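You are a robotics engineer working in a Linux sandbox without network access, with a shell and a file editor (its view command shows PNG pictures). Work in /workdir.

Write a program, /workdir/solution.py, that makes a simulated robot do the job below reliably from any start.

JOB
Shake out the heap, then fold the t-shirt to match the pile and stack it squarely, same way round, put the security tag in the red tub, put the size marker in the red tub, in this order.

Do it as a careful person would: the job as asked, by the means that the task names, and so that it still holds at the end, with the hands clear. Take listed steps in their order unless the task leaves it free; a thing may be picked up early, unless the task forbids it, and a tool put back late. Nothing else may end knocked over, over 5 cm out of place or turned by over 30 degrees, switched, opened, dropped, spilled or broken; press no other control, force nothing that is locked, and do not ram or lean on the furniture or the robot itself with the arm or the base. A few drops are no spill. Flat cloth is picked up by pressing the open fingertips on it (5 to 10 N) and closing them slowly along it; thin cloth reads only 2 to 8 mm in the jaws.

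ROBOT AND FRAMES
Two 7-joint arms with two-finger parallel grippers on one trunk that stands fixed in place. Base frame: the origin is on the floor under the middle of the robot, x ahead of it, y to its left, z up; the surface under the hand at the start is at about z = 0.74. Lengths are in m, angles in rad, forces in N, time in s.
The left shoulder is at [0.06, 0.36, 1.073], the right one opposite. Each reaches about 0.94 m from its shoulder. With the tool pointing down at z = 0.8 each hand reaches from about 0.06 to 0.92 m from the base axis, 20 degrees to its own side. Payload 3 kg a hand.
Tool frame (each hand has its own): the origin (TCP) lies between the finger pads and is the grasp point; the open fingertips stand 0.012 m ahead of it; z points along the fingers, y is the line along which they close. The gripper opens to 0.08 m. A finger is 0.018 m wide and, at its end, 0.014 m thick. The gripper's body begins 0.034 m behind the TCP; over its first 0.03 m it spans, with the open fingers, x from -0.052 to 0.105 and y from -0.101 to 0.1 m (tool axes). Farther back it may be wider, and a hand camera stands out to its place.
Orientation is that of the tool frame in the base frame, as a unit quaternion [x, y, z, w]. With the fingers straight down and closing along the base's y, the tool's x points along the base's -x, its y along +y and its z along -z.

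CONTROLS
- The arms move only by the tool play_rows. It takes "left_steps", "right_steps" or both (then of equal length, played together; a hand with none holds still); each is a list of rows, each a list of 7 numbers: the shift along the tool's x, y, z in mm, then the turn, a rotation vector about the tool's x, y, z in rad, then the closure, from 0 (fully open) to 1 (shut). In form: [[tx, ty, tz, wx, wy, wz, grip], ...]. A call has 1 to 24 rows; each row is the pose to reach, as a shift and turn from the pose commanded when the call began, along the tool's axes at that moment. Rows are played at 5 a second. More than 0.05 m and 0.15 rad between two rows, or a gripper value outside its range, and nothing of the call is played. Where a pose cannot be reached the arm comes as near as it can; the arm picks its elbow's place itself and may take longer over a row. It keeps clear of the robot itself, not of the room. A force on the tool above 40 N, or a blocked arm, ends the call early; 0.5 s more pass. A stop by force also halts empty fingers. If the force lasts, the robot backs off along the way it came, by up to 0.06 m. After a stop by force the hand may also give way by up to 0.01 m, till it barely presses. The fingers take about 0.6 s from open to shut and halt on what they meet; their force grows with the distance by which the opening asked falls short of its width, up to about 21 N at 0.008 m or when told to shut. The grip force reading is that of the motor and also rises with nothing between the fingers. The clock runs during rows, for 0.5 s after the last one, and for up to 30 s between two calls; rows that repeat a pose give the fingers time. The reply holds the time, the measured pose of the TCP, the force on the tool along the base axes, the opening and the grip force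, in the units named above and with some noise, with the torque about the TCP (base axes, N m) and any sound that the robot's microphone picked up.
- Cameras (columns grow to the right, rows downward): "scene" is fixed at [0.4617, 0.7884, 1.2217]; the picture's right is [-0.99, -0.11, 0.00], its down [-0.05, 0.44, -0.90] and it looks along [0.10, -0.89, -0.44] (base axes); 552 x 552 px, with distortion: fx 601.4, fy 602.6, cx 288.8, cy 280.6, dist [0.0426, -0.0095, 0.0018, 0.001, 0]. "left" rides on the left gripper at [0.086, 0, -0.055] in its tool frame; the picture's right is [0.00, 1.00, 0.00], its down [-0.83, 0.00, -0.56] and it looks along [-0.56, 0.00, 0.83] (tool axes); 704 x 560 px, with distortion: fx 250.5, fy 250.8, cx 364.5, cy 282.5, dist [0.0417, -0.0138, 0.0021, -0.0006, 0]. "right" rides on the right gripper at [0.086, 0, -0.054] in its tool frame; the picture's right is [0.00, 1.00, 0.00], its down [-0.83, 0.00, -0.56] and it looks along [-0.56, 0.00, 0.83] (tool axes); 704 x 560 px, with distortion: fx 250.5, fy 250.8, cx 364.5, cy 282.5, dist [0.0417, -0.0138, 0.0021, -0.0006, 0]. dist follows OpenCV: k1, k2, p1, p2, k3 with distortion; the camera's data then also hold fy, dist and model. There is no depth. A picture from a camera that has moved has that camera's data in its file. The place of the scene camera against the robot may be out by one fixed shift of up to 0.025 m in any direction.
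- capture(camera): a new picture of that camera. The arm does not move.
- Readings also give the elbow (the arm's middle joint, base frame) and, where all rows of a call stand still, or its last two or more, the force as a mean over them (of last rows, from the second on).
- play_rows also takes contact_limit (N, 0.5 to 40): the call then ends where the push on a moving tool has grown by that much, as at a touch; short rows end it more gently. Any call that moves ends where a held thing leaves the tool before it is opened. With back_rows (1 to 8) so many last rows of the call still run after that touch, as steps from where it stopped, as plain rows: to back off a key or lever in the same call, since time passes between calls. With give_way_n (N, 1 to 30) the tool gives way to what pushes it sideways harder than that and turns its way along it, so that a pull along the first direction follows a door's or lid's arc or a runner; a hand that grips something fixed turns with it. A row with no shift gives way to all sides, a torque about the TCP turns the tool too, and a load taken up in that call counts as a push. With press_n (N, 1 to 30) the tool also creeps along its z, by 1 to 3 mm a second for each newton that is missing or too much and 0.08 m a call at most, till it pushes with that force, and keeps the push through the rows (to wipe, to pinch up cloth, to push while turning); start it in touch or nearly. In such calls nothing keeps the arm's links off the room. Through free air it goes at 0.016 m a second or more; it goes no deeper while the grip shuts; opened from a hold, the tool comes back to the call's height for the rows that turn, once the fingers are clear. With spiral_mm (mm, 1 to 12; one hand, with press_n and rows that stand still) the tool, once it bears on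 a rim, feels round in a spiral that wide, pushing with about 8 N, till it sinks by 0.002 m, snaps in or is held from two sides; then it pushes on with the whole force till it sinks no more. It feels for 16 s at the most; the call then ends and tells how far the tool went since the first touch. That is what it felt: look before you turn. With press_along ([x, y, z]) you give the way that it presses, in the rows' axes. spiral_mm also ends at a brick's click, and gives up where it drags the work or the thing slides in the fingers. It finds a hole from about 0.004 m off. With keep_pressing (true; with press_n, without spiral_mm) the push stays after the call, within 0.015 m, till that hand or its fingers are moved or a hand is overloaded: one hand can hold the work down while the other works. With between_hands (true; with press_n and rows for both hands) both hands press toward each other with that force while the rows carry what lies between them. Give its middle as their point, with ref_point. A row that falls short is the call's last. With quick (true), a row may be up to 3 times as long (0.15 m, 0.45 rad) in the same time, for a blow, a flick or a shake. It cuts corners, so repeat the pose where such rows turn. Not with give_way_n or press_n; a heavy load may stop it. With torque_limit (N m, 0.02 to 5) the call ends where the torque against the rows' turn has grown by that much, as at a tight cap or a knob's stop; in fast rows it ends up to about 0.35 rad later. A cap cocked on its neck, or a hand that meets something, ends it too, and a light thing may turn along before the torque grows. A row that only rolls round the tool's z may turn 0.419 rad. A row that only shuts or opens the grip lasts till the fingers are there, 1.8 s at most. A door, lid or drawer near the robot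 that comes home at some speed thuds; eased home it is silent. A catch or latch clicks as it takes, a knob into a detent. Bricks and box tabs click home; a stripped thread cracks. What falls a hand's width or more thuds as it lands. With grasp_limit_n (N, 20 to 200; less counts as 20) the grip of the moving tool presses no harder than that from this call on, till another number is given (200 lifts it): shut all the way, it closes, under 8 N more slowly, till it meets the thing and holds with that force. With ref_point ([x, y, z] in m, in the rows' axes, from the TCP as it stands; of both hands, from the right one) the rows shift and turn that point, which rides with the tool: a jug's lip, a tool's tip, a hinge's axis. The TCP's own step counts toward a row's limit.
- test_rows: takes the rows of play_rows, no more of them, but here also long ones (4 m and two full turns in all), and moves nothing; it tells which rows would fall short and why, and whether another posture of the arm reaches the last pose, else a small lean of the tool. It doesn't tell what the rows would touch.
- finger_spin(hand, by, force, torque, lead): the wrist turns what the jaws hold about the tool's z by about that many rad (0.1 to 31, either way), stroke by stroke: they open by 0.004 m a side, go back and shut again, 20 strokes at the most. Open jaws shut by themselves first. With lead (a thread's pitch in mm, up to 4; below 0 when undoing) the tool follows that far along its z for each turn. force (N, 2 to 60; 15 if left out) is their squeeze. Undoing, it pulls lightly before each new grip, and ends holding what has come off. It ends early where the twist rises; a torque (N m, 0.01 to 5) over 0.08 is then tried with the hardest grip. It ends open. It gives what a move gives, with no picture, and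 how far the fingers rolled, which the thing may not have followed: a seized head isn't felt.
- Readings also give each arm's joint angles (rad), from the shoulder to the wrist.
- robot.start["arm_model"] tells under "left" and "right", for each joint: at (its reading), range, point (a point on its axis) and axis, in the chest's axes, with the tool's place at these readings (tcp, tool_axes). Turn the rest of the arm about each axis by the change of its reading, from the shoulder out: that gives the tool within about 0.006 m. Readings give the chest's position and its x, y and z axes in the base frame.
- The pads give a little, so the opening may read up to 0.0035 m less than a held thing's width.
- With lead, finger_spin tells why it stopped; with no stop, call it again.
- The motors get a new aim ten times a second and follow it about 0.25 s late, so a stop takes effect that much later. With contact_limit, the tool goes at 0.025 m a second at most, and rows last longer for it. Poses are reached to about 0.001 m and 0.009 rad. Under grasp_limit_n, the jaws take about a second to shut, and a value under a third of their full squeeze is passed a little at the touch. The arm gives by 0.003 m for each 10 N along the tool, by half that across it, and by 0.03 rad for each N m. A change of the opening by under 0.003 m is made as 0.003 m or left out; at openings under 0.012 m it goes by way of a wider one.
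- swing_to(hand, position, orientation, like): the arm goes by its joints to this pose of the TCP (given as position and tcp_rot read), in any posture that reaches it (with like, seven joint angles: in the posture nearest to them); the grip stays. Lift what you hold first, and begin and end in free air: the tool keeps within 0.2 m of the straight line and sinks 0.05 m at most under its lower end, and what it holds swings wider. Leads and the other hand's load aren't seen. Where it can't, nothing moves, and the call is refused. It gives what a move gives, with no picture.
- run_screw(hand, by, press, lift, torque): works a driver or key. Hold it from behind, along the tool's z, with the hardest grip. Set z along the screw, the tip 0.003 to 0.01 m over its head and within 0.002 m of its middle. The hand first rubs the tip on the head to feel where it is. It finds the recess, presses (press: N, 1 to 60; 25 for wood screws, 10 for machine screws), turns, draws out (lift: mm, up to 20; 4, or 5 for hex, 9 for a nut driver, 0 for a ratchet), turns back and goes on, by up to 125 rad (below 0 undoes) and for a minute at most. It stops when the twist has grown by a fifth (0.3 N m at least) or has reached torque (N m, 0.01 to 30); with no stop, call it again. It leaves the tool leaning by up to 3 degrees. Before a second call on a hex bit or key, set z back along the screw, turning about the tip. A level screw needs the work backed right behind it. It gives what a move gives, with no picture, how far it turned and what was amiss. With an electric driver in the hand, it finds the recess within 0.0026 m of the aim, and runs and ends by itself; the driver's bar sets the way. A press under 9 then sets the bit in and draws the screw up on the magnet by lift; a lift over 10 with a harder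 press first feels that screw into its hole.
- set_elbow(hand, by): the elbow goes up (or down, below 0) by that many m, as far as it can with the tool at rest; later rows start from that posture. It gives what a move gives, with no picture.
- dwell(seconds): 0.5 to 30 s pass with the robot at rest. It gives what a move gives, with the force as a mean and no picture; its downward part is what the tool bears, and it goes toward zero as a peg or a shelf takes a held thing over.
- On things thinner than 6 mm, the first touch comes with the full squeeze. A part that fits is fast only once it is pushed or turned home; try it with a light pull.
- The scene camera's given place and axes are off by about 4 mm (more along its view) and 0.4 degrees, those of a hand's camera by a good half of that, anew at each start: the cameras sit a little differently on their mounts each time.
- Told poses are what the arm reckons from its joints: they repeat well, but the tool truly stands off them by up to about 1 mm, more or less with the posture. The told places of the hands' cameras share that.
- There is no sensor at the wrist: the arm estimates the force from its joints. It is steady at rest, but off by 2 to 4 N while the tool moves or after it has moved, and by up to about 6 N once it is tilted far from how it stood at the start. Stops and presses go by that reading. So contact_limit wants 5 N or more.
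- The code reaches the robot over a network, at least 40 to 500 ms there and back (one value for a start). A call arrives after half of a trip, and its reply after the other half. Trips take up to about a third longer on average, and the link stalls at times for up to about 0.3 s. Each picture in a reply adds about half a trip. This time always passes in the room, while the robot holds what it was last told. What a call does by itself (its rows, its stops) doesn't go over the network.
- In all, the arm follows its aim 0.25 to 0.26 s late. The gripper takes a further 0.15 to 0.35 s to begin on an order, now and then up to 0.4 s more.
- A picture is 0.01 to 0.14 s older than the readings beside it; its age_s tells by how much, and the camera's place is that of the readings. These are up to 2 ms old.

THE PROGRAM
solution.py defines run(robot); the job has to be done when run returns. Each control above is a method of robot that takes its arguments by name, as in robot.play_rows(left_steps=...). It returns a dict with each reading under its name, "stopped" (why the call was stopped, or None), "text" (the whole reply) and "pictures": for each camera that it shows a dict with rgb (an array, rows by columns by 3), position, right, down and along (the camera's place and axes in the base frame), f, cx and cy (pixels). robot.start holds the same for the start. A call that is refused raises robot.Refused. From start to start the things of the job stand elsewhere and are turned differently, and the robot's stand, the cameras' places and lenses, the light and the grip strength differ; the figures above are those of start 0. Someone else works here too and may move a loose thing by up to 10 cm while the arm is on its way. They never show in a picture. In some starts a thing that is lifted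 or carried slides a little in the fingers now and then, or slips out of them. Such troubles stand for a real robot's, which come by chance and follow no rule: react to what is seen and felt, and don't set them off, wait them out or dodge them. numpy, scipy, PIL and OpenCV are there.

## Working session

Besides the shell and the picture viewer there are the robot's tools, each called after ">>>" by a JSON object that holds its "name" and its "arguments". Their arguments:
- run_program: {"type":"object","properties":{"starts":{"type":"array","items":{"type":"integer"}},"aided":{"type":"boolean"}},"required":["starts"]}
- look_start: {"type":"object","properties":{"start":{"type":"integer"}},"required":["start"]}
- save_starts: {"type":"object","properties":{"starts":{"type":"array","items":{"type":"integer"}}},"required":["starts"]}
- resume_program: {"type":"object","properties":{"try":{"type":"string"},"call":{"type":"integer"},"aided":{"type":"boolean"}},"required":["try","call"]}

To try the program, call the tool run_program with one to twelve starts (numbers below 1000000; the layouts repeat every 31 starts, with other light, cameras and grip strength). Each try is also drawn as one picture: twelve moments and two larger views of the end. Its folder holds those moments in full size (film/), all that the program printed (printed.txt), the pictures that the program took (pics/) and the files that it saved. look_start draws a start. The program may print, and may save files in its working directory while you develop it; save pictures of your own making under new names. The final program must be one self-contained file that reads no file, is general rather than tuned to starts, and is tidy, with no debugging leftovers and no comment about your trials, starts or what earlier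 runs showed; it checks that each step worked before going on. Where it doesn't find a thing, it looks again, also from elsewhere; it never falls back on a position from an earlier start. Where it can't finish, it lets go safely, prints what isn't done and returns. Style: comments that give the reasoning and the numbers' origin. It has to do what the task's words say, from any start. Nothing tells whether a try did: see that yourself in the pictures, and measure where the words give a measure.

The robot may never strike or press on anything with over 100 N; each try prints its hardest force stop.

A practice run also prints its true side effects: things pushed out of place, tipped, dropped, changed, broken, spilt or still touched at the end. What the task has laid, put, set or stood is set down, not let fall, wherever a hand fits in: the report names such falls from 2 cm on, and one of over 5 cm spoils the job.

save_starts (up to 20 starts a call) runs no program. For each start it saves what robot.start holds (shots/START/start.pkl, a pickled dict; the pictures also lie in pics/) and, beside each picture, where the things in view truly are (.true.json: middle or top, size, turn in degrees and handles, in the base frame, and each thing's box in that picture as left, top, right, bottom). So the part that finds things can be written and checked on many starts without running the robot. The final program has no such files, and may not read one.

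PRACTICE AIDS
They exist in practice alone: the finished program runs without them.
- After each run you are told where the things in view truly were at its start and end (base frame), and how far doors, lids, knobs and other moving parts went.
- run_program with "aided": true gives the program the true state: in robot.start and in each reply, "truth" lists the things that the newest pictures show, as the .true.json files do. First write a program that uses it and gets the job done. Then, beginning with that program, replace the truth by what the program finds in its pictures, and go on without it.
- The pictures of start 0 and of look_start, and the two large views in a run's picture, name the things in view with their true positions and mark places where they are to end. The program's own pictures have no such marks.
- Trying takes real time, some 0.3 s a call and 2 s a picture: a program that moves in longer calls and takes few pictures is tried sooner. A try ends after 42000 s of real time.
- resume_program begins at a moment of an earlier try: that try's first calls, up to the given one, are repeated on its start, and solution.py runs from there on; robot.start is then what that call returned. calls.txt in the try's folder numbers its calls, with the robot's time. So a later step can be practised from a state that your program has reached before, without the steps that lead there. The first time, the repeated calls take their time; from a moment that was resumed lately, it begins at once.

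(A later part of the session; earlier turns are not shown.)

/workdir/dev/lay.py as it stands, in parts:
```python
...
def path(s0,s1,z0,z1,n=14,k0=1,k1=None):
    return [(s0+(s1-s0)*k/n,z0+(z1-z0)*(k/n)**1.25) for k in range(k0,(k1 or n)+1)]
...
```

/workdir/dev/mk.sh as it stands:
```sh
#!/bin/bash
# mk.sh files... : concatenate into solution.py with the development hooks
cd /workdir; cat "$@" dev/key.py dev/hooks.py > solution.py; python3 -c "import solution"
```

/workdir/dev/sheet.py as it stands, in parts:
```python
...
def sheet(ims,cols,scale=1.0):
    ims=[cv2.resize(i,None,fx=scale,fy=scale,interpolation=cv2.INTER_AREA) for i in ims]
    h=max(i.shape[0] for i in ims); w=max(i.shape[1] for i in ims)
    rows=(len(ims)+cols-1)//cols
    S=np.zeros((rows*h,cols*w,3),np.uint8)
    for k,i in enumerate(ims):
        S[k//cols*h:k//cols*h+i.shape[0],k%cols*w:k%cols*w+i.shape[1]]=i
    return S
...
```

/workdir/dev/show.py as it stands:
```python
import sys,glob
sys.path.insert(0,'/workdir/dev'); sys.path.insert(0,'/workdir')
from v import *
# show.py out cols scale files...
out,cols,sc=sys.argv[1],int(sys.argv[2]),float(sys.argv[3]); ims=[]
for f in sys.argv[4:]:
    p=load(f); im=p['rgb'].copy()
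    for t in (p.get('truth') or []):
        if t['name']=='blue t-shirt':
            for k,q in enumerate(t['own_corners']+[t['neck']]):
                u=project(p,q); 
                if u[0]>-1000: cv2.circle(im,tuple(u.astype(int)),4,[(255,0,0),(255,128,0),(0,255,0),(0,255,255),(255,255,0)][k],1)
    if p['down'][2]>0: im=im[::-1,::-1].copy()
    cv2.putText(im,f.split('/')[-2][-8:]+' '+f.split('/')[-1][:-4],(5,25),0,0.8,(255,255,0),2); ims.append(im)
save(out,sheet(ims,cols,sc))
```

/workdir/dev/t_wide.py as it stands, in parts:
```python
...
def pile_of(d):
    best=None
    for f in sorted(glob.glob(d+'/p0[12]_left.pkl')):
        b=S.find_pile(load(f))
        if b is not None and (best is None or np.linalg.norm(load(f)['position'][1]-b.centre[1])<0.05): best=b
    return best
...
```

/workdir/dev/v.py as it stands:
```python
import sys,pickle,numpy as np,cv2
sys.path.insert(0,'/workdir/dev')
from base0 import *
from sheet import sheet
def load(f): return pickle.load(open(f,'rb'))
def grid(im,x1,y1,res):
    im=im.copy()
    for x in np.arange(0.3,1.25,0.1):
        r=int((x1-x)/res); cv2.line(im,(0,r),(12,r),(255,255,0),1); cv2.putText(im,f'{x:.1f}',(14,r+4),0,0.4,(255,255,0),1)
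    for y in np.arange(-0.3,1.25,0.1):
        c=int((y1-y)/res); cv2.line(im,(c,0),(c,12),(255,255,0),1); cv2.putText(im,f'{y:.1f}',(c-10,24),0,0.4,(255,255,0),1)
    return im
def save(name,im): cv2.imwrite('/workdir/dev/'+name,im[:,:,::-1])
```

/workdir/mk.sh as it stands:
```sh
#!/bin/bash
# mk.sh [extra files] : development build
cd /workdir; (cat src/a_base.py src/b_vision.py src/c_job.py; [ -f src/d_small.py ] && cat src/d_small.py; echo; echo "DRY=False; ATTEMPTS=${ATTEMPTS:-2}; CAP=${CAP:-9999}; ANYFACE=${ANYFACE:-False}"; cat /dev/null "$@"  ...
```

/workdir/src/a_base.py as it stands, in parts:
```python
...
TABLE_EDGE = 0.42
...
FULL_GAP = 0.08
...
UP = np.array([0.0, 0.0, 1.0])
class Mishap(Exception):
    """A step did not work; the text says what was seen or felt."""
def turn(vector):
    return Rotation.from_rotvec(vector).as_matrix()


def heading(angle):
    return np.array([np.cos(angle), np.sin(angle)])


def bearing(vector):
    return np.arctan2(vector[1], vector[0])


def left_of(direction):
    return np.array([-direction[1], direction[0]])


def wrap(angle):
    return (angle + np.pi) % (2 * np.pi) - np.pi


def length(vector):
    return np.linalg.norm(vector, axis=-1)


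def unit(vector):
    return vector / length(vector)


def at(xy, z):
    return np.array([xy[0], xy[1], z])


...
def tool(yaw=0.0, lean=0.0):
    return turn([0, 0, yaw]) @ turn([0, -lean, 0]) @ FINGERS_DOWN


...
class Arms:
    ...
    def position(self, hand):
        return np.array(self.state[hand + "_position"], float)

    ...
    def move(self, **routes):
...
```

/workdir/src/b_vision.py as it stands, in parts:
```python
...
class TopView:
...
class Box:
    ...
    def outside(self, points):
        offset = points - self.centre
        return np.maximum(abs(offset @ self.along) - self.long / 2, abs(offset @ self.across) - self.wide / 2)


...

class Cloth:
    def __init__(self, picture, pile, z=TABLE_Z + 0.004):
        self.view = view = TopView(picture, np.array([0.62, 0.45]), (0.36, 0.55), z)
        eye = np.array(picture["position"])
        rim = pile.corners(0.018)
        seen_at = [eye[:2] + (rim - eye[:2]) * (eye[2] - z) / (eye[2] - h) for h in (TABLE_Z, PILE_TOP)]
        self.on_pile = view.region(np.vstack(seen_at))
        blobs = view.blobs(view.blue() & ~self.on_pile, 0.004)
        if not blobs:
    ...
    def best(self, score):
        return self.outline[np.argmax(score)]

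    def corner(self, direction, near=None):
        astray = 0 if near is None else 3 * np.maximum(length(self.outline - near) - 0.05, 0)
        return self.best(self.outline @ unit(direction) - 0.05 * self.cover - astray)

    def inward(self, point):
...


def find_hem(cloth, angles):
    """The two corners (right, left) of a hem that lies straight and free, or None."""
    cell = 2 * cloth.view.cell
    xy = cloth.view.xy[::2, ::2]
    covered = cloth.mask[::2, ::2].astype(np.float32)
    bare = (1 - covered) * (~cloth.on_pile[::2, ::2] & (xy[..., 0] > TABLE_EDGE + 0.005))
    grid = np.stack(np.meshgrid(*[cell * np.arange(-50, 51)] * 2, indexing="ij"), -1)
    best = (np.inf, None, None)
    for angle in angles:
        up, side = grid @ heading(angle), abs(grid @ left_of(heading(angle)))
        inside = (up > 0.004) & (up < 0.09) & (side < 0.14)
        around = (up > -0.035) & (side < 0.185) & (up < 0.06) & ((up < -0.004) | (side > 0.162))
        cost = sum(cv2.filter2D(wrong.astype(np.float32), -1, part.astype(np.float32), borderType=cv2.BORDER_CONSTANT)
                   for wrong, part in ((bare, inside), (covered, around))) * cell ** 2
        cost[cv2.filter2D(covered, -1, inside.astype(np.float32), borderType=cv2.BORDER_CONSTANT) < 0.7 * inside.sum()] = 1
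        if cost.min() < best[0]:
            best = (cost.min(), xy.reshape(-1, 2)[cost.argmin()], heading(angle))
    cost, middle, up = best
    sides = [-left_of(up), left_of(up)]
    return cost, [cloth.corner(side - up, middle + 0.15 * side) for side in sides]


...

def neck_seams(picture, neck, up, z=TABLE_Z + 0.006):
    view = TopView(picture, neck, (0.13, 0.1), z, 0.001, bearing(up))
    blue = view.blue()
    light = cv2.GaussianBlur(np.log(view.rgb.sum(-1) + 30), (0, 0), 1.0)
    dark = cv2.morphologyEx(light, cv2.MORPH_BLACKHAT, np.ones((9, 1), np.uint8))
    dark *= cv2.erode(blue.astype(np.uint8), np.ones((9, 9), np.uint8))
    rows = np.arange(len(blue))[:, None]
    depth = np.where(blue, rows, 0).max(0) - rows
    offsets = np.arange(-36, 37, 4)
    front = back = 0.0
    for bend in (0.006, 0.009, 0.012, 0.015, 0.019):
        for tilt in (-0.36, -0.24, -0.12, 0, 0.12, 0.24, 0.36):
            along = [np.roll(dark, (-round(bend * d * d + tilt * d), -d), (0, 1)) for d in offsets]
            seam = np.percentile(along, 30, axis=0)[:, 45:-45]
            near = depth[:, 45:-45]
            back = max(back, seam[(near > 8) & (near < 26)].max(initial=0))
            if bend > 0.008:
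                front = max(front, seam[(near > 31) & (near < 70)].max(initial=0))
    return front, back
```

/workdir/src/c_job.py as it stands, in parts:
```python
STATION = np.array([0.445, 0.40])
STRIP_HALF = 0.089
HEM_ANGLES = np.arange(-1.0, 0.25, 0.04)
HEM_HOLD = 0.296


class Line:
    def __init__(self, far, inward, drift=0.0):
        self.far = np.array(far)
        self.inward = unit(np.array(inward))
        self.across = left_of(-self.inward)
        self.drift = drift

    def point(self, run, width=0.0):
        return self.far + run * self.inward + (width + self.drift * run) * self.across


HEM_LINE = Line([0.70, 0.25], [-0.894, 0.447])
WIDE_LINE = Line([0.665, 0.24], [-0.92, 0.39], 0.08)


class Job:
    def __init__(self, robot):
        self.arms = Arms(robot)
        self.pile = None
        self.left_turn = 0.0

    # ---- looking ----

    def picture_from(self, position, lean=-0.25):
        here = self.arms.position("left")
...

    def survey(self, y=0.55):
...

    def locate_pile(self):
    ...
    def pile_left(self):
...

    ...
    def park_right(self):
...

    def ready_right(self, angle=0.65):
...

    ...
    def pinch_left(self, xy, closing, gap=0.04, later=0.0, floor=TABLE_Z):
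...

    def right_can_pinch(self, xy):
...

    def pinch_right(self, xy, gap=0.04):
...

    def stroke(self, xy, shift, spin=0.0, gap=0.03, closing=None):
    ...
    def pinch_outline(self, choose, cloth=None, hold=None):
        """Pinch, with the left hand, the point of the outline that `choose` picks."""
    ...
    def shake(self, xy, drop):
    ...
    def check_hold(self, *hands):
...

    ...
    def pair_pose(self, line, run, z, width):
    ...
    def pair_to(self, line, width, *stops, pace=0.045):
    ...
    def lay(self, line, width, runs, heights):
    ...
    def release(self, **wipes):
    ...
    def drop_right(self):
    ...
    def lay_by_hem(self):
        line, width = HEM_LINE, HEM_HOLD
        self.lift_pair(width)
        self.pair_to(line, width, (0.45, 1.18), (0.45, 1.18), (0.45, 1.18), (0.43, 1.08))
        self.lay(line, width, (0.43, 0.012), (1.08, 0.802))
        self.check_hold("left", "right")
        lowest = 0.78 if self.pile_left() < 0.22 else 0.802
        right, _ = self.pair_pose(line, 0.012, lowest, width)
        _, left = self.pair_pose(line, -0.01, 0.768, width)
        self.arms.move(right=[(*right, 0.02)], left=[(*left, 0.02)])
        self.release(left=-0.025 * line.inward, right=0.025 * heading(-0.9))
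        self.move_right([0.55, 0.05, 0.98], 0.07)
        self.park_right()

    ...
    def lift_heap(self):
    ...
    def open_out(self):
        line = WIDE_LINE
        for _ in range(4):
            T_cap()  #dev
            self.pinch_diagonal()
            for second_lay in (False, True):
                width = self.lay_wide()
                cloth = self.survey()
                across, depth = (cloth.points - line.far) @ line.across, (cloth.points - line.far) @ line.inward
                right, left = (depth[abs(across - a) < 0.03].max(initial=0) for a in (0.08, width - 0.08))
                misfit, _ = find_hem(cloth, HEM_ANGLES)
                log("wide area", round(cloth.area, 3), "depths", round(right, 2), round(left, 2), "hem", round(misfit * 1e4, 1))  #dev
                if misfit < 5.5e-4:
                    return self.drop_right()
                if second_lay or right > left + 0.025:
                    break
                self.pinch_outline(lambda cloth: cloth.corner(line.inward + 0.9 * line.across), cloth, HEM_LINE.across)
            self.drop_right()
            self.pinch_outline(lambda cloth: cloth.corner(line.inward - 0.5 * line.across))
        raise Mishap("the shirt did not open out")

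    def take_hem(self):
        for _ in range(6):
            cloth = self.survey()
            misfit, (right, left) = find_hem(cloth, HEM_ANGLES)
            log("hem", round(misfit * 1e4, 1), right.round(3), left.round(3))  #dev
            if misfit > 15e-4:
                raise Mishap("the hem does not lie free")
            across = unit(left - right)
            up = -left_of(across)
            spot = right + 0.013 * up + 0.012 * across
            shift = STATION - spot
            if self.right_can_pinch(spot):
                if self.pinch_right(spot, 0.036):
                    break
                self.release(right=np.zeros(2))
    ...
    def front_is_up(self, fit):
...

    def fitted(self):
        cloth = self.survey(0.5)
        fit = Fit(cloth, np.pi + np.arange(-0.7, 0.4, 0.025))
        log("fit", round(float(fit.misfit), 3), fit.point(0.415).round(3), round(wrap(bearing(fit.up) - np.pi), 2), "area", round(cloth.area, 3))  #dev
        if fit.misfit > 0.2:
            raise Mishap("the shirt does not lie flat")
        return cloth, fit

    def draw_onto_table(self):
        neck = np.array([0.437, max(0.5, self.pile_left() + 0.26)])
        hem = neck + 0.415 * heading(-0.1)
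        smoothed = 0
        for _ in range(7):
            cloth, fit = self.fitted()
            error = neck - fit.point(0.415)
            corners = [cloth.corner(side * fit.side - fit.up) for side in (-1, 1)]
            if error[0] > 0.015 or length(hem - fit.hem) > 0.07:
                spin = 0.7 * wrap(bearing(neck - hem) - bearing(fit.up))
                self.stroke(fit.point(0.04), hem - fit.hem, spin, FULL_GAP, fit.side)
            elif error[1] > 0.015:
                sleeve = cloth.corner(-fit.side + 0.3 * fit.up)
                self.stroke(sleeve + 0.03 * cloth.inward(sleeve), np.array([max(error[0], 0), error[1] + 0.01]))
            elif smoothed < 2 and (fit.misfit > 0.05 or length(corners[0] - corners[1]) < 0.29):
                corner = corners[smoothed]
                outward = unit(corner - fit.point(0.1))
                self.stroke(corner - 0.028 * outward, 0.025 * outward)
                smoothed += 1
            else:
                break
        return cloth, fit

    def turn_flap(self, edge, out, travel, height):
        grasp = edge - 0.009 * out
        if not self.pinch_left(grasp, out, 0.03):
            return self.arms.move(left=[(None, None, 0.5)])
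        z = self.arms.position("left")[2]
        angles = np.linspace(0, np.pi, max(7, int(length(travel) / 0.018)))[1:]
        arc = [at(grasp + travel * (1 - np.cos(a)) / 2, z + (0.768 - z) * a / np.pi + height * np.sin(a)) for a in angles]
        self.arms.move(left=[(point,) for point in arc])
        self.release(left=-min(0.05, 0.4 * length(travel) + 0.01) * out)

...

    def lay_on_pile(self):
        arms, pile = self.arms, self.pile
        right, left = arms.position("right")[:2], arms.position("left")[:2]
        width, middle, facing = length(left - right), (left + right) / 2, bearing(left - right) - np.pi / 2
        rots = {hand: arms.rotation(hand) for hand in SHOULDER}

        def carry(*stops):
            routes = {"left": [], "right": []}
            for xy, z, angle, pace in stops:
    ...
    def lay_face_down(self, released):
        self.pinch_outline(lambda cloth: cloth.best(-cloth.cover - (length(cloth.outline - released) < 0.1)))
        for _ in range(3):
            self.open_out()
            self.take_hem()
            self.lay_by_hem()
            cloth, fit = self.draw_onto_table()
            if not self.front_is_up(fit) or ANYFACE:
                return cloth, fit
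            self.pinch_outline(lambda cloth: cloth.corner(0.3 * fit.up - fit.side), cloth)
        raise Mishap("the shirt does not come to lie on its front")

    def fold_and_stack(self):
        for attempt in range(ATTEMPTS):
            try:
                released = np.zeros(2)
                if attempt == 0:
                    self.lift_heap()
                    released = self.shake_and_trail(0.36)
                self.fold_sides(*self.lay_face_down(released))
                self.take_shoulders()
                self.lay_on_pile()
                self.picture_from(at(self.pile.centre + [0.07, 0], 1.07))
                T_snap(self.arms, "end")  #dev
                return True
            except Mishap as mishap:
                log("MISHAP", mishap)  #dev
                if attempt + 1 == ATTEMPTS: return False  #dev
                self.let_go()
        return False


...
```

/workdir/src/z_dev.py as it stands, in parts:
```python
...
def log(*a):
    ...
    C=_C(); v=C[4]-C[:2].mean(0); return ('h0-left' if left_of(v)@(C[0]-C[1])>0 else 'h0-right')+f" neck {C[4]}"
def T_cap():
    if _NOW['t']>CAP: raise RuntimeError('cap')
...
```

View /workdir/dev/o.png

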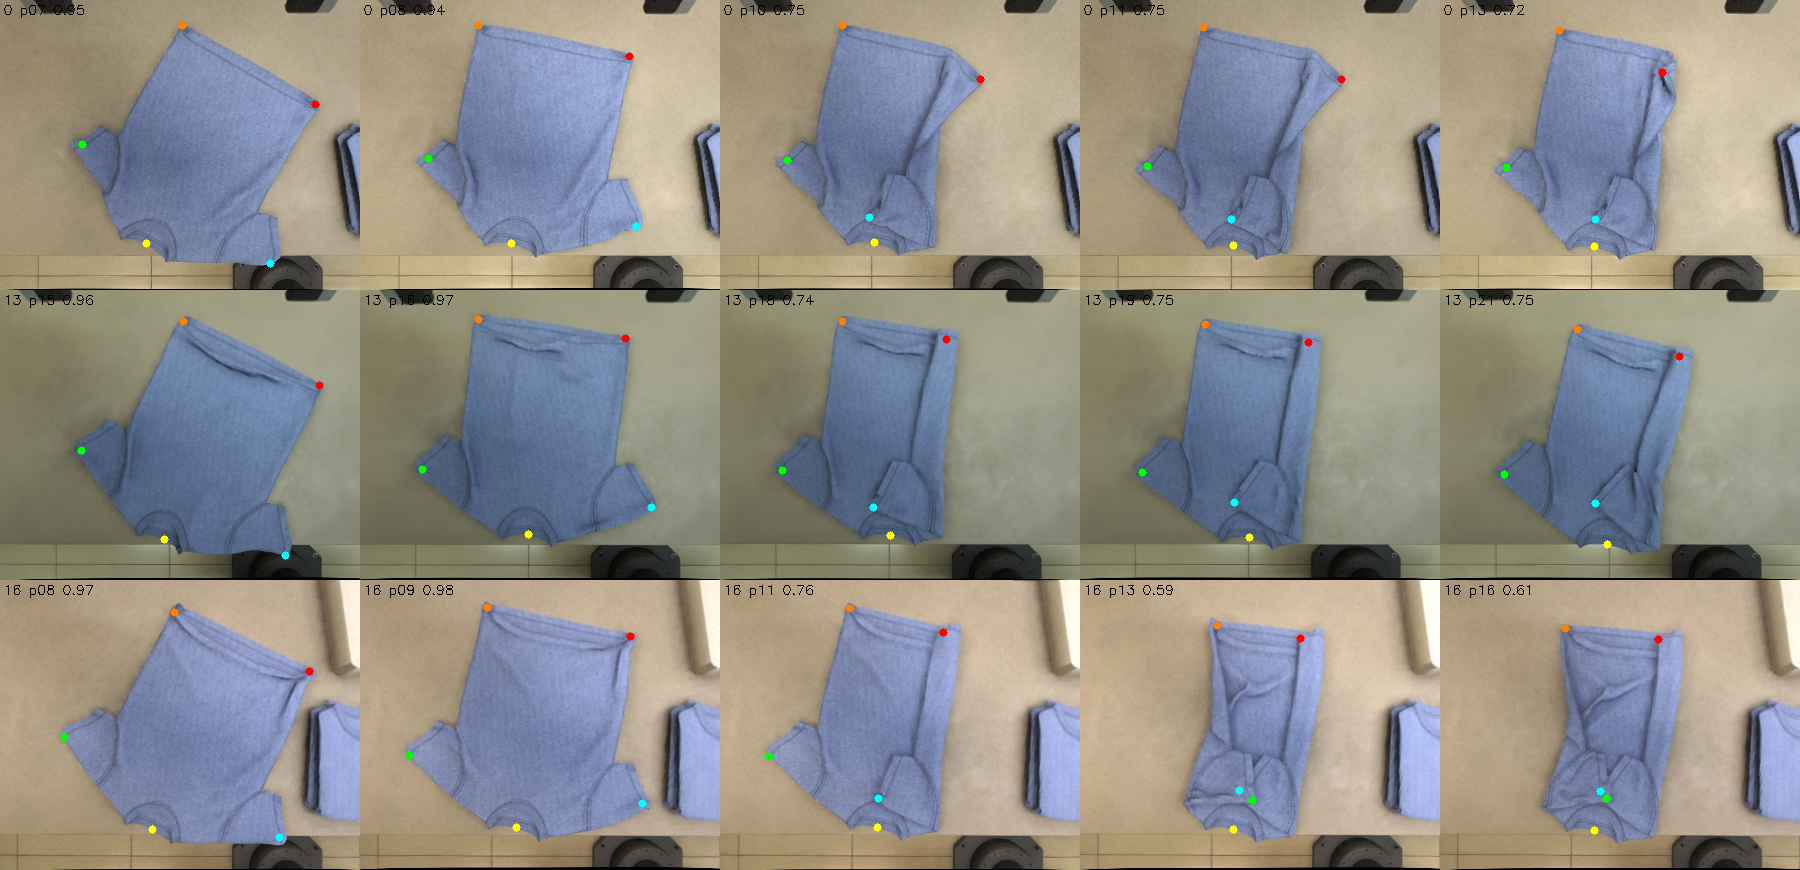

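```bash
cd /workdir && ls runs/017_start4 | head -40; cat runs/017_start4/log.txt | cut -c1-220 | tail -22; python3 dev/show.py o.png 4 0.7 $(ls runs/017_start4/p*_*.pkl | tail -9 | grep -v right)
```

```text
calls.txt
film
film.png
log.txt
moves.txt
p01_left.pkl
p02_left.pkl
p03_left.pkl
p04_left.pkl
p05_left.pkl
p06_scene.pkl
p07_scene.pkl
p08_scene.pkl
p09_left.pkl
p10_right.pkl
p11_scene.pkl
p12_left.pkl
p13_scene.pkl
pics
printed.txt
solution.py
[ 203.7s c17 r166] picture 4 left open 0.56 top 0.78
[ 203.7s c17 r166] profile [(-125, 98), (-119, 101), (-95, 99), (-97, 98), (-95, 104)] [0.407 0.507]
[ 203.7s c17 r166] shoulder [0.408 0.432] 0.379
[ 203.7s c17 r166] shoulder [0.41 0.59] 0.387
[ 209.1s c19 r189] slid [0.576 0.475 0.758] [-0.7  2.2  3.6]
[ 211.2s c21 r203] picture 5 left open 0.54 top 0.779
[ 211.2s c21 r203] profile [(-77, 151), (-80, 140), (-83, 115), (-93, 104), (-93, 107)] [0.419 0.483]
[ 211.2s c21 r203] shoulder [0.416 0.41 ] 0.377
[ 211.2s c21 r203] shoulder [0.426 0.57 ] 0.391
[ 225.9s c25 r236] pinched right [0.424 0.398 0.755] [-0.3 -3.2  7.4] 0.0017
[ 231.9s c27 r276] pinched left [0.439 0.569 0.759] [-0.2  0.3  5.7] 0.0031
[ 231.9s c28 r280] picture 6 scene open 0.54 top 0.779
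[ 240.8s c31 r344] picture 7 scene open 0.1 top 1.206
[ 240.8s c31 r344] hang [0.641, 0.143, 1.179] [[0.682, 0.174, 0.792], [0.7, 0.081, 0.773], [0.676, 0.149, 1.048], [0.723, 0.223, 1.104]]
[ 245.3s c33 r382] picture 8 scene open 0.39 top 0.979
[ 245.3s c34 r389] picture 9 left open 0.39 top 0.979
[ 245.3s c35 r395] picture 10 right open 0.39 top 0.979
[ 245.3s c35 r395] half [0.418, 0.135, 0.95] [[0.718, 0.17, 0.751], [0.705, 0.09, 0.77], [0.504, 0.142, 0.833], [0.509, 0.22, 0.89]]
[ 251.5s c37 r451] picture 11 scene open 0.29 top 0.827
[ 267.1s c43 r511] picture 12 left open 0.3 top 0.822
[ 267.1s c44 r512] picture 13 scene open 0.3 top 0.822
[ 267.1s c44 r512] {'name': 'blue t-shirt', 'centre': [0.595, 0.141, 0.792], 'corners': [[0.514, 0.235, 0.801], [0.517, 0.024, 0.787], [0.68, 0.029, 0.772], [0.706, 0.227, 0.771]], 'top_z': 0.822, 'own_corners': [[0.719,
```

View /workdir/dev/o.png

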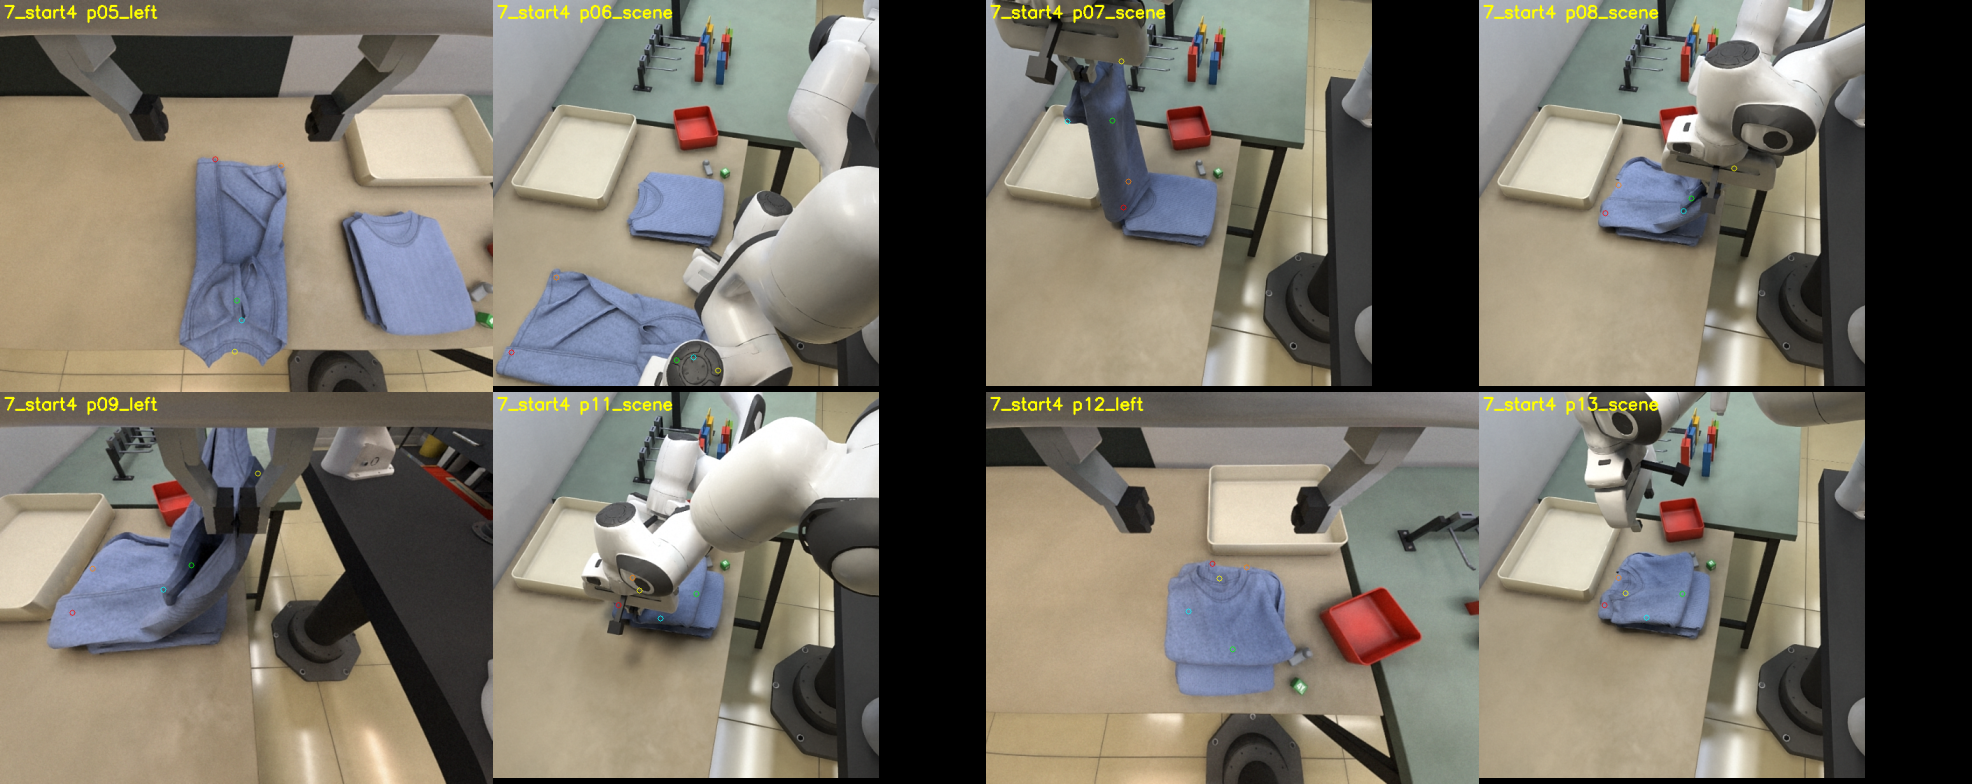

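```bash
cd /workdir
cp src/c_job.py dev/c_job_028.py; cp src/b_vision.py dev/b_vision_028.py
python3 - <<'E'
s=open('src/b_vision.py').read()
a=s.index('BODY = '); b=s.index('class Cloth')
s=s[:a]+s[b:]
a=s.index('def find_hem'); b=s.index('def neck_seams')
s=s[:a]+'''def top_edge(side):
    return np.interp(side, (0, 0.05, 0.133, 0.24), (0.415, 0.43, 0.393, 0.333))


def hem_template(up, side):
    cloth = (up > 0.004) & (up < 0.09) & (side < 0.14)
    table = (up > -0.035) & (side < 0.185) & (up < 0.06) & ((up < -0.004) | (side > 0.162))
    return cloth, table


def shirt_template(up, side):
    body = (up > 0) & (up < top_edge(side)) & (side < 0.154)
    sleeves = (up > 0.24) & (up < top_edge(side)) & (side - 0.193 < (up - 0.24) / 2) & ~body
    weight = np.where(up > 0.2, 1.0, 0.3)
    return weight * (body + 0.15 * sleeves), weight * (~body & ~sleeves & (up > -0.05) & (up < 0.5) & (side < 0.3))


def strip_template(up, side):
    depth = np.clip(np.minimum(top_edge(side) - up, STRIP_HALF - side) / 0.02, -1, 1)
    depth *= (up > 0.25) & (up < 0.47) & (side < 0.14)
    return np.maximum(depth, 0), np.maximum(-depth, 0)


class Fit:
    def __init__(self, cloth, template, angles, middle):
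        cell = 2 * cloth.view.cell
        xy = cloth.view.xy[::2, ::2]
        covered = cloth.mask[::2, ::2]
        bare = ~covered & ~cloth.on_pile[::2, ::2] & (xy[..., 0] > TABLE_EDGE + 0.005)
        grid = np.stack(np.meshgrid(*[cell * np.arange(-85, 86)] * 2, indexing="ij"), -1)

        def overlap(mask, weights):
            return cv2.filter2D(mask.astype(np.float32), -1, weights.astype(np.float32), borderType=cv2.BORDER_CONSTANT)

        self.misfit = np.inf
        for angle in angles:
            up, side = heading(angle), left_of(heading(angle))
            inside, around = template(middle + grid @ up, abs(grid @ side))
            cost = (overlap(bare, inside) + overlap(covered, around)) / inside.sum()
            cost += overlap(covered, inside) < 0.7 * inside.sum()
            if cost.min() < self.misfit:
                self.misfit, self.up, self.side = float(cost.min()), up, side
                self.hem = xy.reshape(-1, 2)[cost.argmin()] - middle * up

    def point(self, up, side=0.0):
        return self.hem + up * self.up + side * self.side

    def local(self, points):
        return (points - self.hem) @ self.up, (points - self.hem) @ self.side


'''+s[b:]
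s=s.replace('class Cloth:','STRIP_HALF = 0.091\n\n\nclass Cloth:')
open('src/b_vision.py','w').write(s)

s=open('src/c_job.py').read()
s=s.replace('STRIP_HALF = 0.089\nHEM_ANGLES = np.arange(-1.0, 0.25, 0.04)\n','')
a=s.index('class Line'); b=s.index('class Job')
s=s[:a]+'''class Line:
    def __init__(self, far, inward, drift=0.0, skew=0.0):
        self.far = np.array(far)
        self.inward = unit(np.array(inward))
        self.across = left_of(-self.inward)
        self.drift, self.skew = drift, skew

    def point(self, run, width=0.0):
        between = heading(bearing(self.across) + np.interp(run, (0.22, 0.43), (0, self.skew)))
        return self.far + run * (self.inward + self.drift * self.across) + width * between


HEM_LINE = Line([0.70, 0.25], [-0.894, 0.447], skew=0.3)
WIDE_LINE = Line([0.665, 0.24], [-0.92, 0.39], drift=0.08)


def fit_hem(cloth):
    return Fit(cloth, hem_template, np.arange(-1.0, 0.25, 0.04) + 0, 0.03)


'''.replace(' + 0, 0.03',', 0.03')+s[b:]
s=s.replace('''                misfit, _ = find_hem(cloth, HEM_ANGLES)
                log("wide area", round(cloth.area, 3), "depths", round(right, 2), round(left, 2), "hem", round(misfit * 1e4, 1))  #dev
                if misfit < 5.5e-4:
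''','''                misfit = fit_hem(cloth).misfit
                log("wide area", round(cloth.area, 3), "depths", round(right, 2), round(left, 2), "hem", round(misfit, 3))  #dev
                if misfit < 0.023 and min(right, left) > 0.15:
''')
s=s.replace('''            self.drop_right()
            self.pinch_outline(lambda cloth: cloth.corner(line.inward - 0.5''','''            self.drop_right()
            self.park_right()
            self.pinch_outline(lambda cloth: cloth.corner(line.inward - 0.5''')
s=s.replace('''            misfit, (right, left) = find_hem(cloth, HEM_ANGLES)
            log("hem", round(misfit * 1e4, 1), right.round(3), left.round(3))  #dev
            if misfit > 15e-4:
''','''            fit = fit_hem(cloth)
            right, left = (cloth.corner(side * fit.side - fit.up, fit.point(0, 0.15 * side)) for side in (-1, 1))
            log("hem", round(fit.misfit, 3), right.round(3), left.round(3))  #dev
            if fit.misfit > 0.06:
''')
s=s.replace('''        self.pair_to(line, width, (0.45, 1.18), (0.45, 1.18), (0.45, 1.18), (0.43, 1.08))
        self.lay(line, width, (0.43, 0.012), (1.08, 0.802))''','''        self.pair_to(line, width, *[(0.44, 1.19)] * 4, (0.43, 1.05))
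        self.lay(line, width, (0.43, 0.012), (1.05, 0.802))''')
s=s.replace("_, left = self.pair_pose(line, -0.01, 0.768, width)","_, left = self.pair_pose(line, 0.0, 0.768, width)")
a=s.index('    def fitted'); b=s.index('    def lay_on_pile')
s=s[:a]+'''    def fitted(self):
        cloth = self.survey(0.5)
        fit = Fit(cloth, shirt_template, np.pi + np.arange(-0.7, 0.4, 0.025), 0.22)
        log("fit", round(fit.misfit, 3), fit.point(0.415).round(3), round(wrap(bearing(fit.up) - np.pi), 2), "area", round(cloth.area, 3))  #dev
        if fit.misfit > 0.2:
            raise Mishap("the shirt does not lie flat")
        return cloth, fit

    def draw_onto_table(self):
        for _ in range(5):
            cloth, fit = self.fitted()
            overhang = TABLE_EDGE - min(fit.point(0.393, 0.133)[0], fit.point(0.42)[0])
            crowding = 0.02 - min(self.pile.outside(fit.point(*corner)) for corner in ((0.24, 0.193), (0.333, 0.24)))
            if overhang > 0.005:
                spin = (overhang + 0.008) / 0.28
                self.stroke(fit.point(0.04, -0.03), -spin * (0.33 * fit.side + 0.15 * fit.up), spin, FULL_GAP, fit.side)
            elif crowding > 0.01:
                self.stroke(fit.point(0.29, -0.13), np.array([0.01, crowding + 0.005]), 0, FULL_GAP, fit.up)
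            else:
                break
        return cloth, fit

    def carry_edge(self, edge, out, travel, height):
        for inset in (0.009, 0.014):
            grasp = edge - inset * out
            if self.pinch_left(grasp, out, 0.03):
                break
            self.release(left=np.zeros(2))
        else:
            raise Mishap("a sleeve could not be pinched")
        z = self.arms.position("left")[2]
        angles = np.linspace(0, np.pi, max(7, int(length(travel) / 0.018)))[1:]
        arc = [at(grasp + travel * (1 - np.cos(a)) / 2, z + (0.768 - z) * a / np.pi + height * np.sin(a)) for a in angles]
        self.arms.move(left=[(point,) for point in arc])
        self.check_hold("left")
        self.release(left=min(0.05, 0.4 * length(travel) + 0.01) * unit(travel))

    def pull_sleeves_out(self, cloth, fit):
        for sign in (1, -1):
            up, side = fit.local(cloth.outline)
            shoulder = (sign * side)[abs(up - 0.355) < 0.015].max(initial=0)
            log("shoulder", sign, round(shoulder, 3))  #dev
            if shoulder < 0.135:
                tip = cloth.best(np.where(up > 0.15, sign * side, 0))
                if sign * fit.local(tip)[1] < 0.175:
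                    raise Mishap("a sleeve lies under the shirt")
                self.carry_edge(tip, -cloth.inward(tip), fit.point(0.33, sign * 0.225) - tip, 0.015)
                cloth, fit = self.fitted()
        return cloth, fit

    def fold_sides(self, cloth, fit):
        half = STRIP_HALF
        for sign in (1, -1):
            up, side = fit.local(cloth.outline)
            cuff = cloth.best(np.where((up > 0.275) & (up < 0.32), sign * side, 0))
            depth = sign * fit.local(cuff)[1] - half
            out = sign * fit.side
            self.carry_edge(cuff, out, UPSHIFT(self) * depth * fit.up - (2 * depth - 0.057) * out, 0.55 * depth - 0.006)
            cloth = self.survey(0.5)
            up, side = fit.local(cloth.outline)
            log("profile", sign, round(depth, 3), [int(1000 * (sign * side)[abs(up - h) < 0.015].max(initial=-0.1)) for h in (0.03, 0.1, 0.2, 0.28, 0.33, 0.38)])  #dev
            edge = (sign * side)[(up > 0.27) & (up < 0.38)].max(initial=0)
            if edge > 0.135:
                raise Mishap("a sleeve did not fold in")
            half = np.clip(2 * STRIP_HALF + 0.004 - edge, 0.065, 0.1)
        return cloth

    def shoulders(self, cloth):
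        fit = Fit(cloth, strip_template, np.pi + np.arange(-0.7, 0.5, 0.03), 0.35)
        up, side = fit.local(cloth.outline)
        band = side[abs(up - 0.345) < 0.03]
        if fit.misfit > 0.2 or len(band) == 0:
            raise Mishap("the folded sides have come undone")
        spots = [cloth.best(np.where(abs(side - a) < 0.004, up, 0)) - 0.014 * fit.up
                 for a in (band.max() - 0.018, band.min() + 0.018)]
        log("strip", round(fit.misfit, 3), round(wrap(bearing(fit.up) - np.pi), 2), round(np.ptp(band), 3), spots[0].round(3), spots[1].round(3))  #dev
        return fit, *spots

    def take_shoulders(self, cloth):
        for attempt in range(5):
            fit, right, left = self.shoulders(cloth)
            if not self.right_can_pinch(right) or left[0] < TABLE_EDGE + 0.008:
                goal = np.array([STATION[0], max(STATION[1], self.pile_left() + 0.095)])
                spin = wrap(np.pi - 0.08 - bearing(fit.up))
                contact = fit.point(0.335, 0.015)
                end = goal + turn(spin * UP)[:2, :2] @ (contact - right)
                self.stroke(contact, end - contact, spin, FULL_GAP, fit.side)
            else:
                self.ready_right()
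                if self.pinch_right(right):
                    break
                self.release(right=np.zeros(2))
                self.ready_right()
            cloth = self.survey(0.5)
        else:
            raise Mishap("the right shoulder could not be pinched")
        later = wrap(bearing(self.pile.along) - bearing(-fit.up))
        for deeper in (0, 0.008):
            if self.pinch_left(left - deeper * fit.up, fit.up, later=later):
                return
            self.release(left=np.zeros(2))
        raise Mishap("the left shoulder could not be pinched")

'''+s[b:]
s=s.replace('''            if not self.front_is_up(fit) or ANYFACE:
                return cloth, fit
''','''            if not self.front_is_up(fit) or ANYFACE:
                return self.pull_sleeves_out(cloth, fit)
''')
s=s.replace('''                self.fold_sides(*self.lay_face_down(released))
                self.take_shoulders()
''','''                cloth = self.fold_sides(*self.lay_face_down(released))
                self.locate_pile()
                self.take_shoulders(cloth)
''')
s=s.replace('''                self.picture_from(at(self.pile.centre + [0.07, 0], 1.07))
''','''                self.picture_from(at(self.pile.centre + [0.07, 0], 1.07))
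                self.picture_from(at(self.pile.centre + [-0.08, 0.0], 0.95), 0.2)  #dev
                self.picture_from(at(self.pile.centre + [0.12, 0.0], 0.95), -0.4)  #dev
                self.arms.move(left=[([0.6, 0.6, 1.15],)])  #dev
''')
open('src/c_job.py','w').write(s)
s=open('src/z_dev.py').read()
s=s.replace("def T_cap(","def UPSHIFT(job): return (0.05,0.15)[int(job.pile.centre[1]*1000+0.5)//7%2]\ndef T_cap(")
open('src/z_dev.py','w').write(s)
E
ATTEMPTS=1 ANYFACE=True CAP=120 ./mk.sh
cat > dev/t_fit.py <<'E'
import sys,time; sys.path.insert(0,'/workdir/dev')
from t_wide import *
run=sys.argv[1]
for d in sorted(glob.glob(f'/workdir/runs/{run}_start*'),key=lambda d:int(d.split('start')[1])):
    L=open(d+'/log.txt').read().split('\n'); pile=pile_of(d); out=[]
    for i,l in enumerate(L):
        if 'picture' not in L[i-1] or 'left' not in L[i-1]: continue
        k=int(L[i-1].split('picture ')[1].split()[0]); p=load(f'{d}/p{k:02d}_left.pkl')
        if 'wide area' in l:
            t=time.time(); f=S.fit_hem(S.Cloth(p,pile)); out.append(f"hem {l.split()[-1]}->{f.misfit:.3f}")
        if '] fit' in l:
            c=S.Cloth(p,pile); f=S.Fit(c,S.shirt_template,np.pi+np.arange(-0.7,0.4,0.025),0.22)
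            T=[t for t in p['truth'] if t['name']=='blue t-shirt'][0]; u,s=f.local(np.array(T['neck'][:2])); up,side=f.local(c.outline)
            out.append(f"fit {f.misfit:.3f} a{S.wrap(S.bearing(f.up)-np.pi):.2f} n({u:.3f},{s:.3f}) sh{[round(float((g*side)[abs(up-0.355)<0.015].max(initial=0)),2) for g in (1,-1)]} oh{0.42-f.point(0.393,0.133)[0]:.3f}")
    print(d.split('start')[1],' | '.join(out))
E
python3 dev/t_fit.py 028
```

```text
0 hem -0.0->-0.000 | fit 0.036 a-0.50 n(0.418,-0.009) sh[0.23, 0.19] oh0.024 | fit 0.051 a-0.20 n(0.418,-0.009) sh[0.23, 0.16] oh-0.020
1 hem 14.9->0.061 | hem -0.0->0.000 | fit 0.066 a-0.47 n(0.426,-0.011) sh[0.22, 0.15] oh0.015 | fit 0.097 a-0.20 n(0.429,-0.017) sh[0.23, 0.13] oh-0.036
2 hem 11.2->0.045 | hem 24.8->0.103 | hem 19.7->0.081 | hem 28.0->0.122
3 hem 15.4->0.063 | hem 0.6->0.002 | fit 0.060 a-0.42 n(0.418,0.017) sh[0.2, 0.19] oh0.024 | fit 0.077 a-0.02 n(0.418,0.013) sh[0.19, 0.18] oh-0.068 | fit 0.077 a-0.02 n(0.421,0.009) sh[0.19, 0.19] oh-0.072 | fit 0.080 a-0.07 n(0.418,0.014) sh[0.2, 0.21] oh-0.066
4 hem 0.2->0.000 | fit 0.044 a-0.47 n(0.424,-0.001) sh[0.2, 0.22] oh0.031 | fit 0.062 a-0.20 n(0.425,-0.001) sh[0.21, 0.18] oh-0.024
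9 hem 11.5->0.047 | hem -0.0->0.000 | fit 0.032 a-0.50 n(0.427,-0.005) sh[0.18, 0.22] oh0.032 | fit 0.099 a-0.10 n(0.421,-0.002) sh[0.22, 0.13] oh-0.039
11 hem 13.1->0.052 | hem 0.0->0.000 | fit 0.038 a-0.42 n(0.427,-0.007) sh[0.2, 0.22] oh0.028 | fit 0.052 a-0.35 n(0.420,-0.007) sh[0.24, 0.17] oh0.020 | fit 0.055 a-0.17 n(0.419,-0.004) sh[0.22, 0.17] oh-0.014
13 hem 15.4->0.058 | hem 31.4->0.132 | hem 25.6->0.108 | hem 0.5->0.001 | fit 0.023 a-0.45 n(0.419,0.005) sh[0.24, 0.23] oh0.022 | fit 0.043 a-0.15 n(0.417,0.003) sh[0.23, 0.22] oh-0.025
14 hem 0.3->0.001 | fit 0.043 a-0.42 n(0.427,-0.009) sh[0.22, 0.23] oh0.032 | fit 0.049 a-0.15 n(0.423,-0.002) sh[0.22, 0.2] oh-0.025
16 hem 0.0->-0.000 | fit 0.050 a-0.45 n(0.420,-0.000) sh[0.24, 0.23] oh0.022 | fit 0.060 a-0.22 n(0.418,-0.002) sh[0.22, 0.22] oh-0.010
18 hem 6.4->0.025 | hem 39.4->0.163
23 hem 30.4->0.128 | hem 0.0->0.000 | fit 0.151 a-0.40 n(0.393,-0.017) sh[0.11, 0.19] oh0.015 | fit 0.086 a-0.12 n(0.420,-0.004) sh[0.24, 0.14] oh-0.048
```

```bash
cd /workdir && python3 - <<'E'
s=open('src/c_job.py').read()
a=s.index('            shoulder = (sign * side)'); b=s.index('    def fold_sides')
s=s[:a]+'''            shoulder = (sign * side)[abs(up - 0.36) < 0.005].max(initial=0)
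            tip = cloth.best(np.where(up > 0.15, sign * side, 0))
            log("shoulder", sign, round(shoulder, 3), np.round(fit.local(tip), 2))  #dev
            if shoulder < 0.16 and sign * fit.local(tip)[1] > 0.18:
                self.carry_edge(tip, -cloth.inward(tip), fit.point(0.335, sign * 0.235) - tip, 0.015)
                cloth, fit = self.fitted()
        return cloth, fit

'''+s[b:]
open('src/c_job.py','w').write(s)
E
cat > src/dry.py <<'E'

DRY=True; ATTEMPTS=1
def run(robot):
    job=Job(robot); a=job.arms
    def step(name,f,*x):
        try: f(*x); log('ok',name)
        except Mishap as m: log('FAIL',name,m)
    job.park_right(); job.locate_pile()
    job.lift_heap(); job.shake(np.array([0.6,0.5]),0.3); a.move(left=[([0.72,0.72,0.95],tool(-0.6)),([0.80,0.74,0.8],tool(-0.3,0.6)),(None,None,0.2),([0.66,0.55,0.95],tool(0))])
    job.ready_right()
    step('pr',job.pinch_right,np.array([0.455,0.38])); job.pinch_left(np.array([0.58,0.64]),np.array([1,-0.4])); step('far',job.lay_by_hem)
    step('st',job.stroke,np.array([0.79,0.41]),np.array([0.05,0.04]),0.15,0.08,np.array([-0.45,-0.9]))
    step('st',job.stroke,np.array([0.53,0.52]),np.array([0.0,-0.06]),0.25,0.08,np.array([-0.3,-0.9]))
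    step('pk',job.picture_from,at(job.pile.centre + [-0.08, 0.0], 0.95), 0.2); step('pk',job.picture_from,at(job.pile.centre + [0.12, 0.0], 0.95), -0.4)
E
ATTEMPTS=1 ./mk.sh src/dry.py
cat > dev/t_strip.py <<'E'
import sys,time; sys.path.insert(0,'/workdir/dev')
from t_wide import *
from v import save,sheet
import cv2
class J(S.Job):
    def __init__(s): pass
S.log=print; ims=[]
for spec in sys.argv[1:]:
    run,st,k=spec.split(':'); d=f'/workdir/runs/{run}_start{st}'; p=load(f'{d}/p{int(k):02d}_left.pkl'); c=S.Cloth(p,pile_of(d) or pile_of('/workdir/runs/028_start4'))
    fit,r,l=J().shoulders(c); v=S.TopView(p,np.array([0.6,0.5]),(0.25,0.2),cell=0.001); im=v.rgb.astype(np.uint8).copy()
    def px(q): u=(np.array(q[:2])-v.xy[0,0])/0.001; return (int(u[1]),int(u[0]))
    for q in (r,l): cv2.circle(im,px(q),4,(255,0,0),-1)
    cv2.polylines(im,[np.array([px(fit.point(u,s)) for u,s in ((0.25,0.091),(0.412,0.091),(0.43,0.05),(0.415,0),(0.43,-0.05),(0.412,-0.091),(0.25,-0.091))])],False,(255,255,0),1)
    ims.append(im[::-1,::-1].copy())
save('o.png',sheet(ims,4))
E
python3 dev/t_strip.py 028:16:13 017:4:4 017:4:5
```

```text
strip 0.087 0.02 0.216 [0.43  0.438] [0.46  0.618]
strip 0.011 -0.19 0.198 [0.42  0.433] [0.426 0.593]
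strip 0.014 -0.22 0.201 [0.43  0.409] [0.442 0.571]
```

View /workdir/dev/o.png

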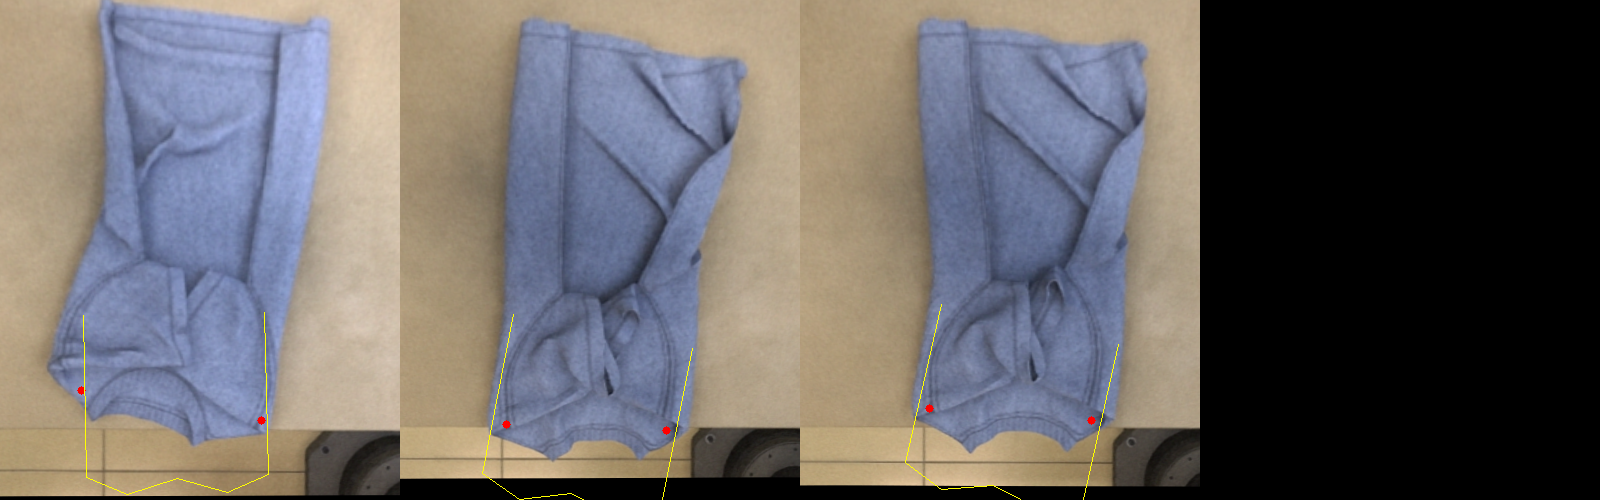

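>>> {"name": "run_program", "arguments": {"starts": [9], "aided": true}}

```text
start 9: the program ran to its end; ended at 74 s after 32 calls; force stops 2, the hardest at 43 N; side effects: none; picture: runs/029_start9/film.png
truly, at the start (base frame, m): blue t-shirt middle [0.669, 0.493, 0.77], its own corners (two of the hem, then the upper outer ends) [[0.598, 0.485, 0.742], [0.653, 0.491, 0.741], [0.705, 0.391, 0.741], [0.609, 0.568, 0.741]], the middle of its top edge [0.756, 0.466, 0.744], 20% lying open; security tag middle [0.509, -0.034, 0.749], turned 153.0 degrees; red tub top [0.636, -0.013, 0.743], turned -88.0 degrees; size marker middle [0.552, -0.113, 0.75], turned -162.0 degrees; lint sheet pack middle [0.615, -0.399, 0.807], turned -86.0 degrees; folded blue t-shirt middle [0.578, 0.186, 0.771], turned -84.0 degrees; rim block pack middle [0.545, -0.399, 0.802], turned -85.0 degrees; display hook middle [0.735, -0.34, 0.807], turned -90.0 degrees; display hook middle [0.735, -0.4, 0.807], turned -90.0 degrees; folded blue t-shirt middle [0.59, 0.195, 0.75], turned -87.0 degrees; rim block pack middle [0.615, -0.482, 0.802], turned -94.0 degrees; lint sheet pack middle [0.545, -0.482, 0.807], turned -86.0 degrees; display hook middle [0.735, -0.46, 0.807], turned -90.0 degrees; red tub middle [0.636, -0.013, 0.762], turned -88.0 degrees; clothes basket middle [0.877, 0.115, 0.765], turned -91.0 degrees
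truly, at the end (base frame, m): blue t-shirt middle [0.756, 0.724, 0.76], its own corners (two of the hem, then the upper outer ends) [[0.692, 0.748, 0.763], [0.764, 0.738, 0.759], [0.754, 0.592, 0.741], [0.607, 0.747, 0.741]], the middle of its top edge [0.671, 0.652, 0.742], 30% lying open; security tag middle [0.509, -0.034, 0.749], turned 153.0 degrees; red tub top [0.636, -0.013, 0.743], turned -88.0 degrees; size marker middle [0.552, -0.113, 0.75], turned -162.0 degrees; folded blue t-shirt middle [0.578, 0.186, 0.771], turned -84.0 degrees; folded blue t-shirt middle [0.59, 0.195, 0.75], turned -87.0 degrees; clothes basket middle [0.877, 0.115, 0.765], turned -91.0 degrees; red tub middle [0.636, -0.013, 0.762], turned -88.0 degrees; rim block pack middle [0.545, -0.399, 0.802], turned -85.0 degrees; lint sheet pack middle [0.615, -0.399, 0.807], turned -86.0 degrees; lint sheet pack middle [0.545, -0.482, 0.807], turned -86.0 degrees; rim block pack middle [0.615, -0.482, 0.802], turned -94.0 degrees; display hook middle [0.735, -0.34, 0.807], turned -90.0 degrees; display hook middle [0.735, -0.4, 0.807], turned -90.0 degrees; display hook middle [0.735, -0.46, 0.807], turned -90.0 degrees
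```

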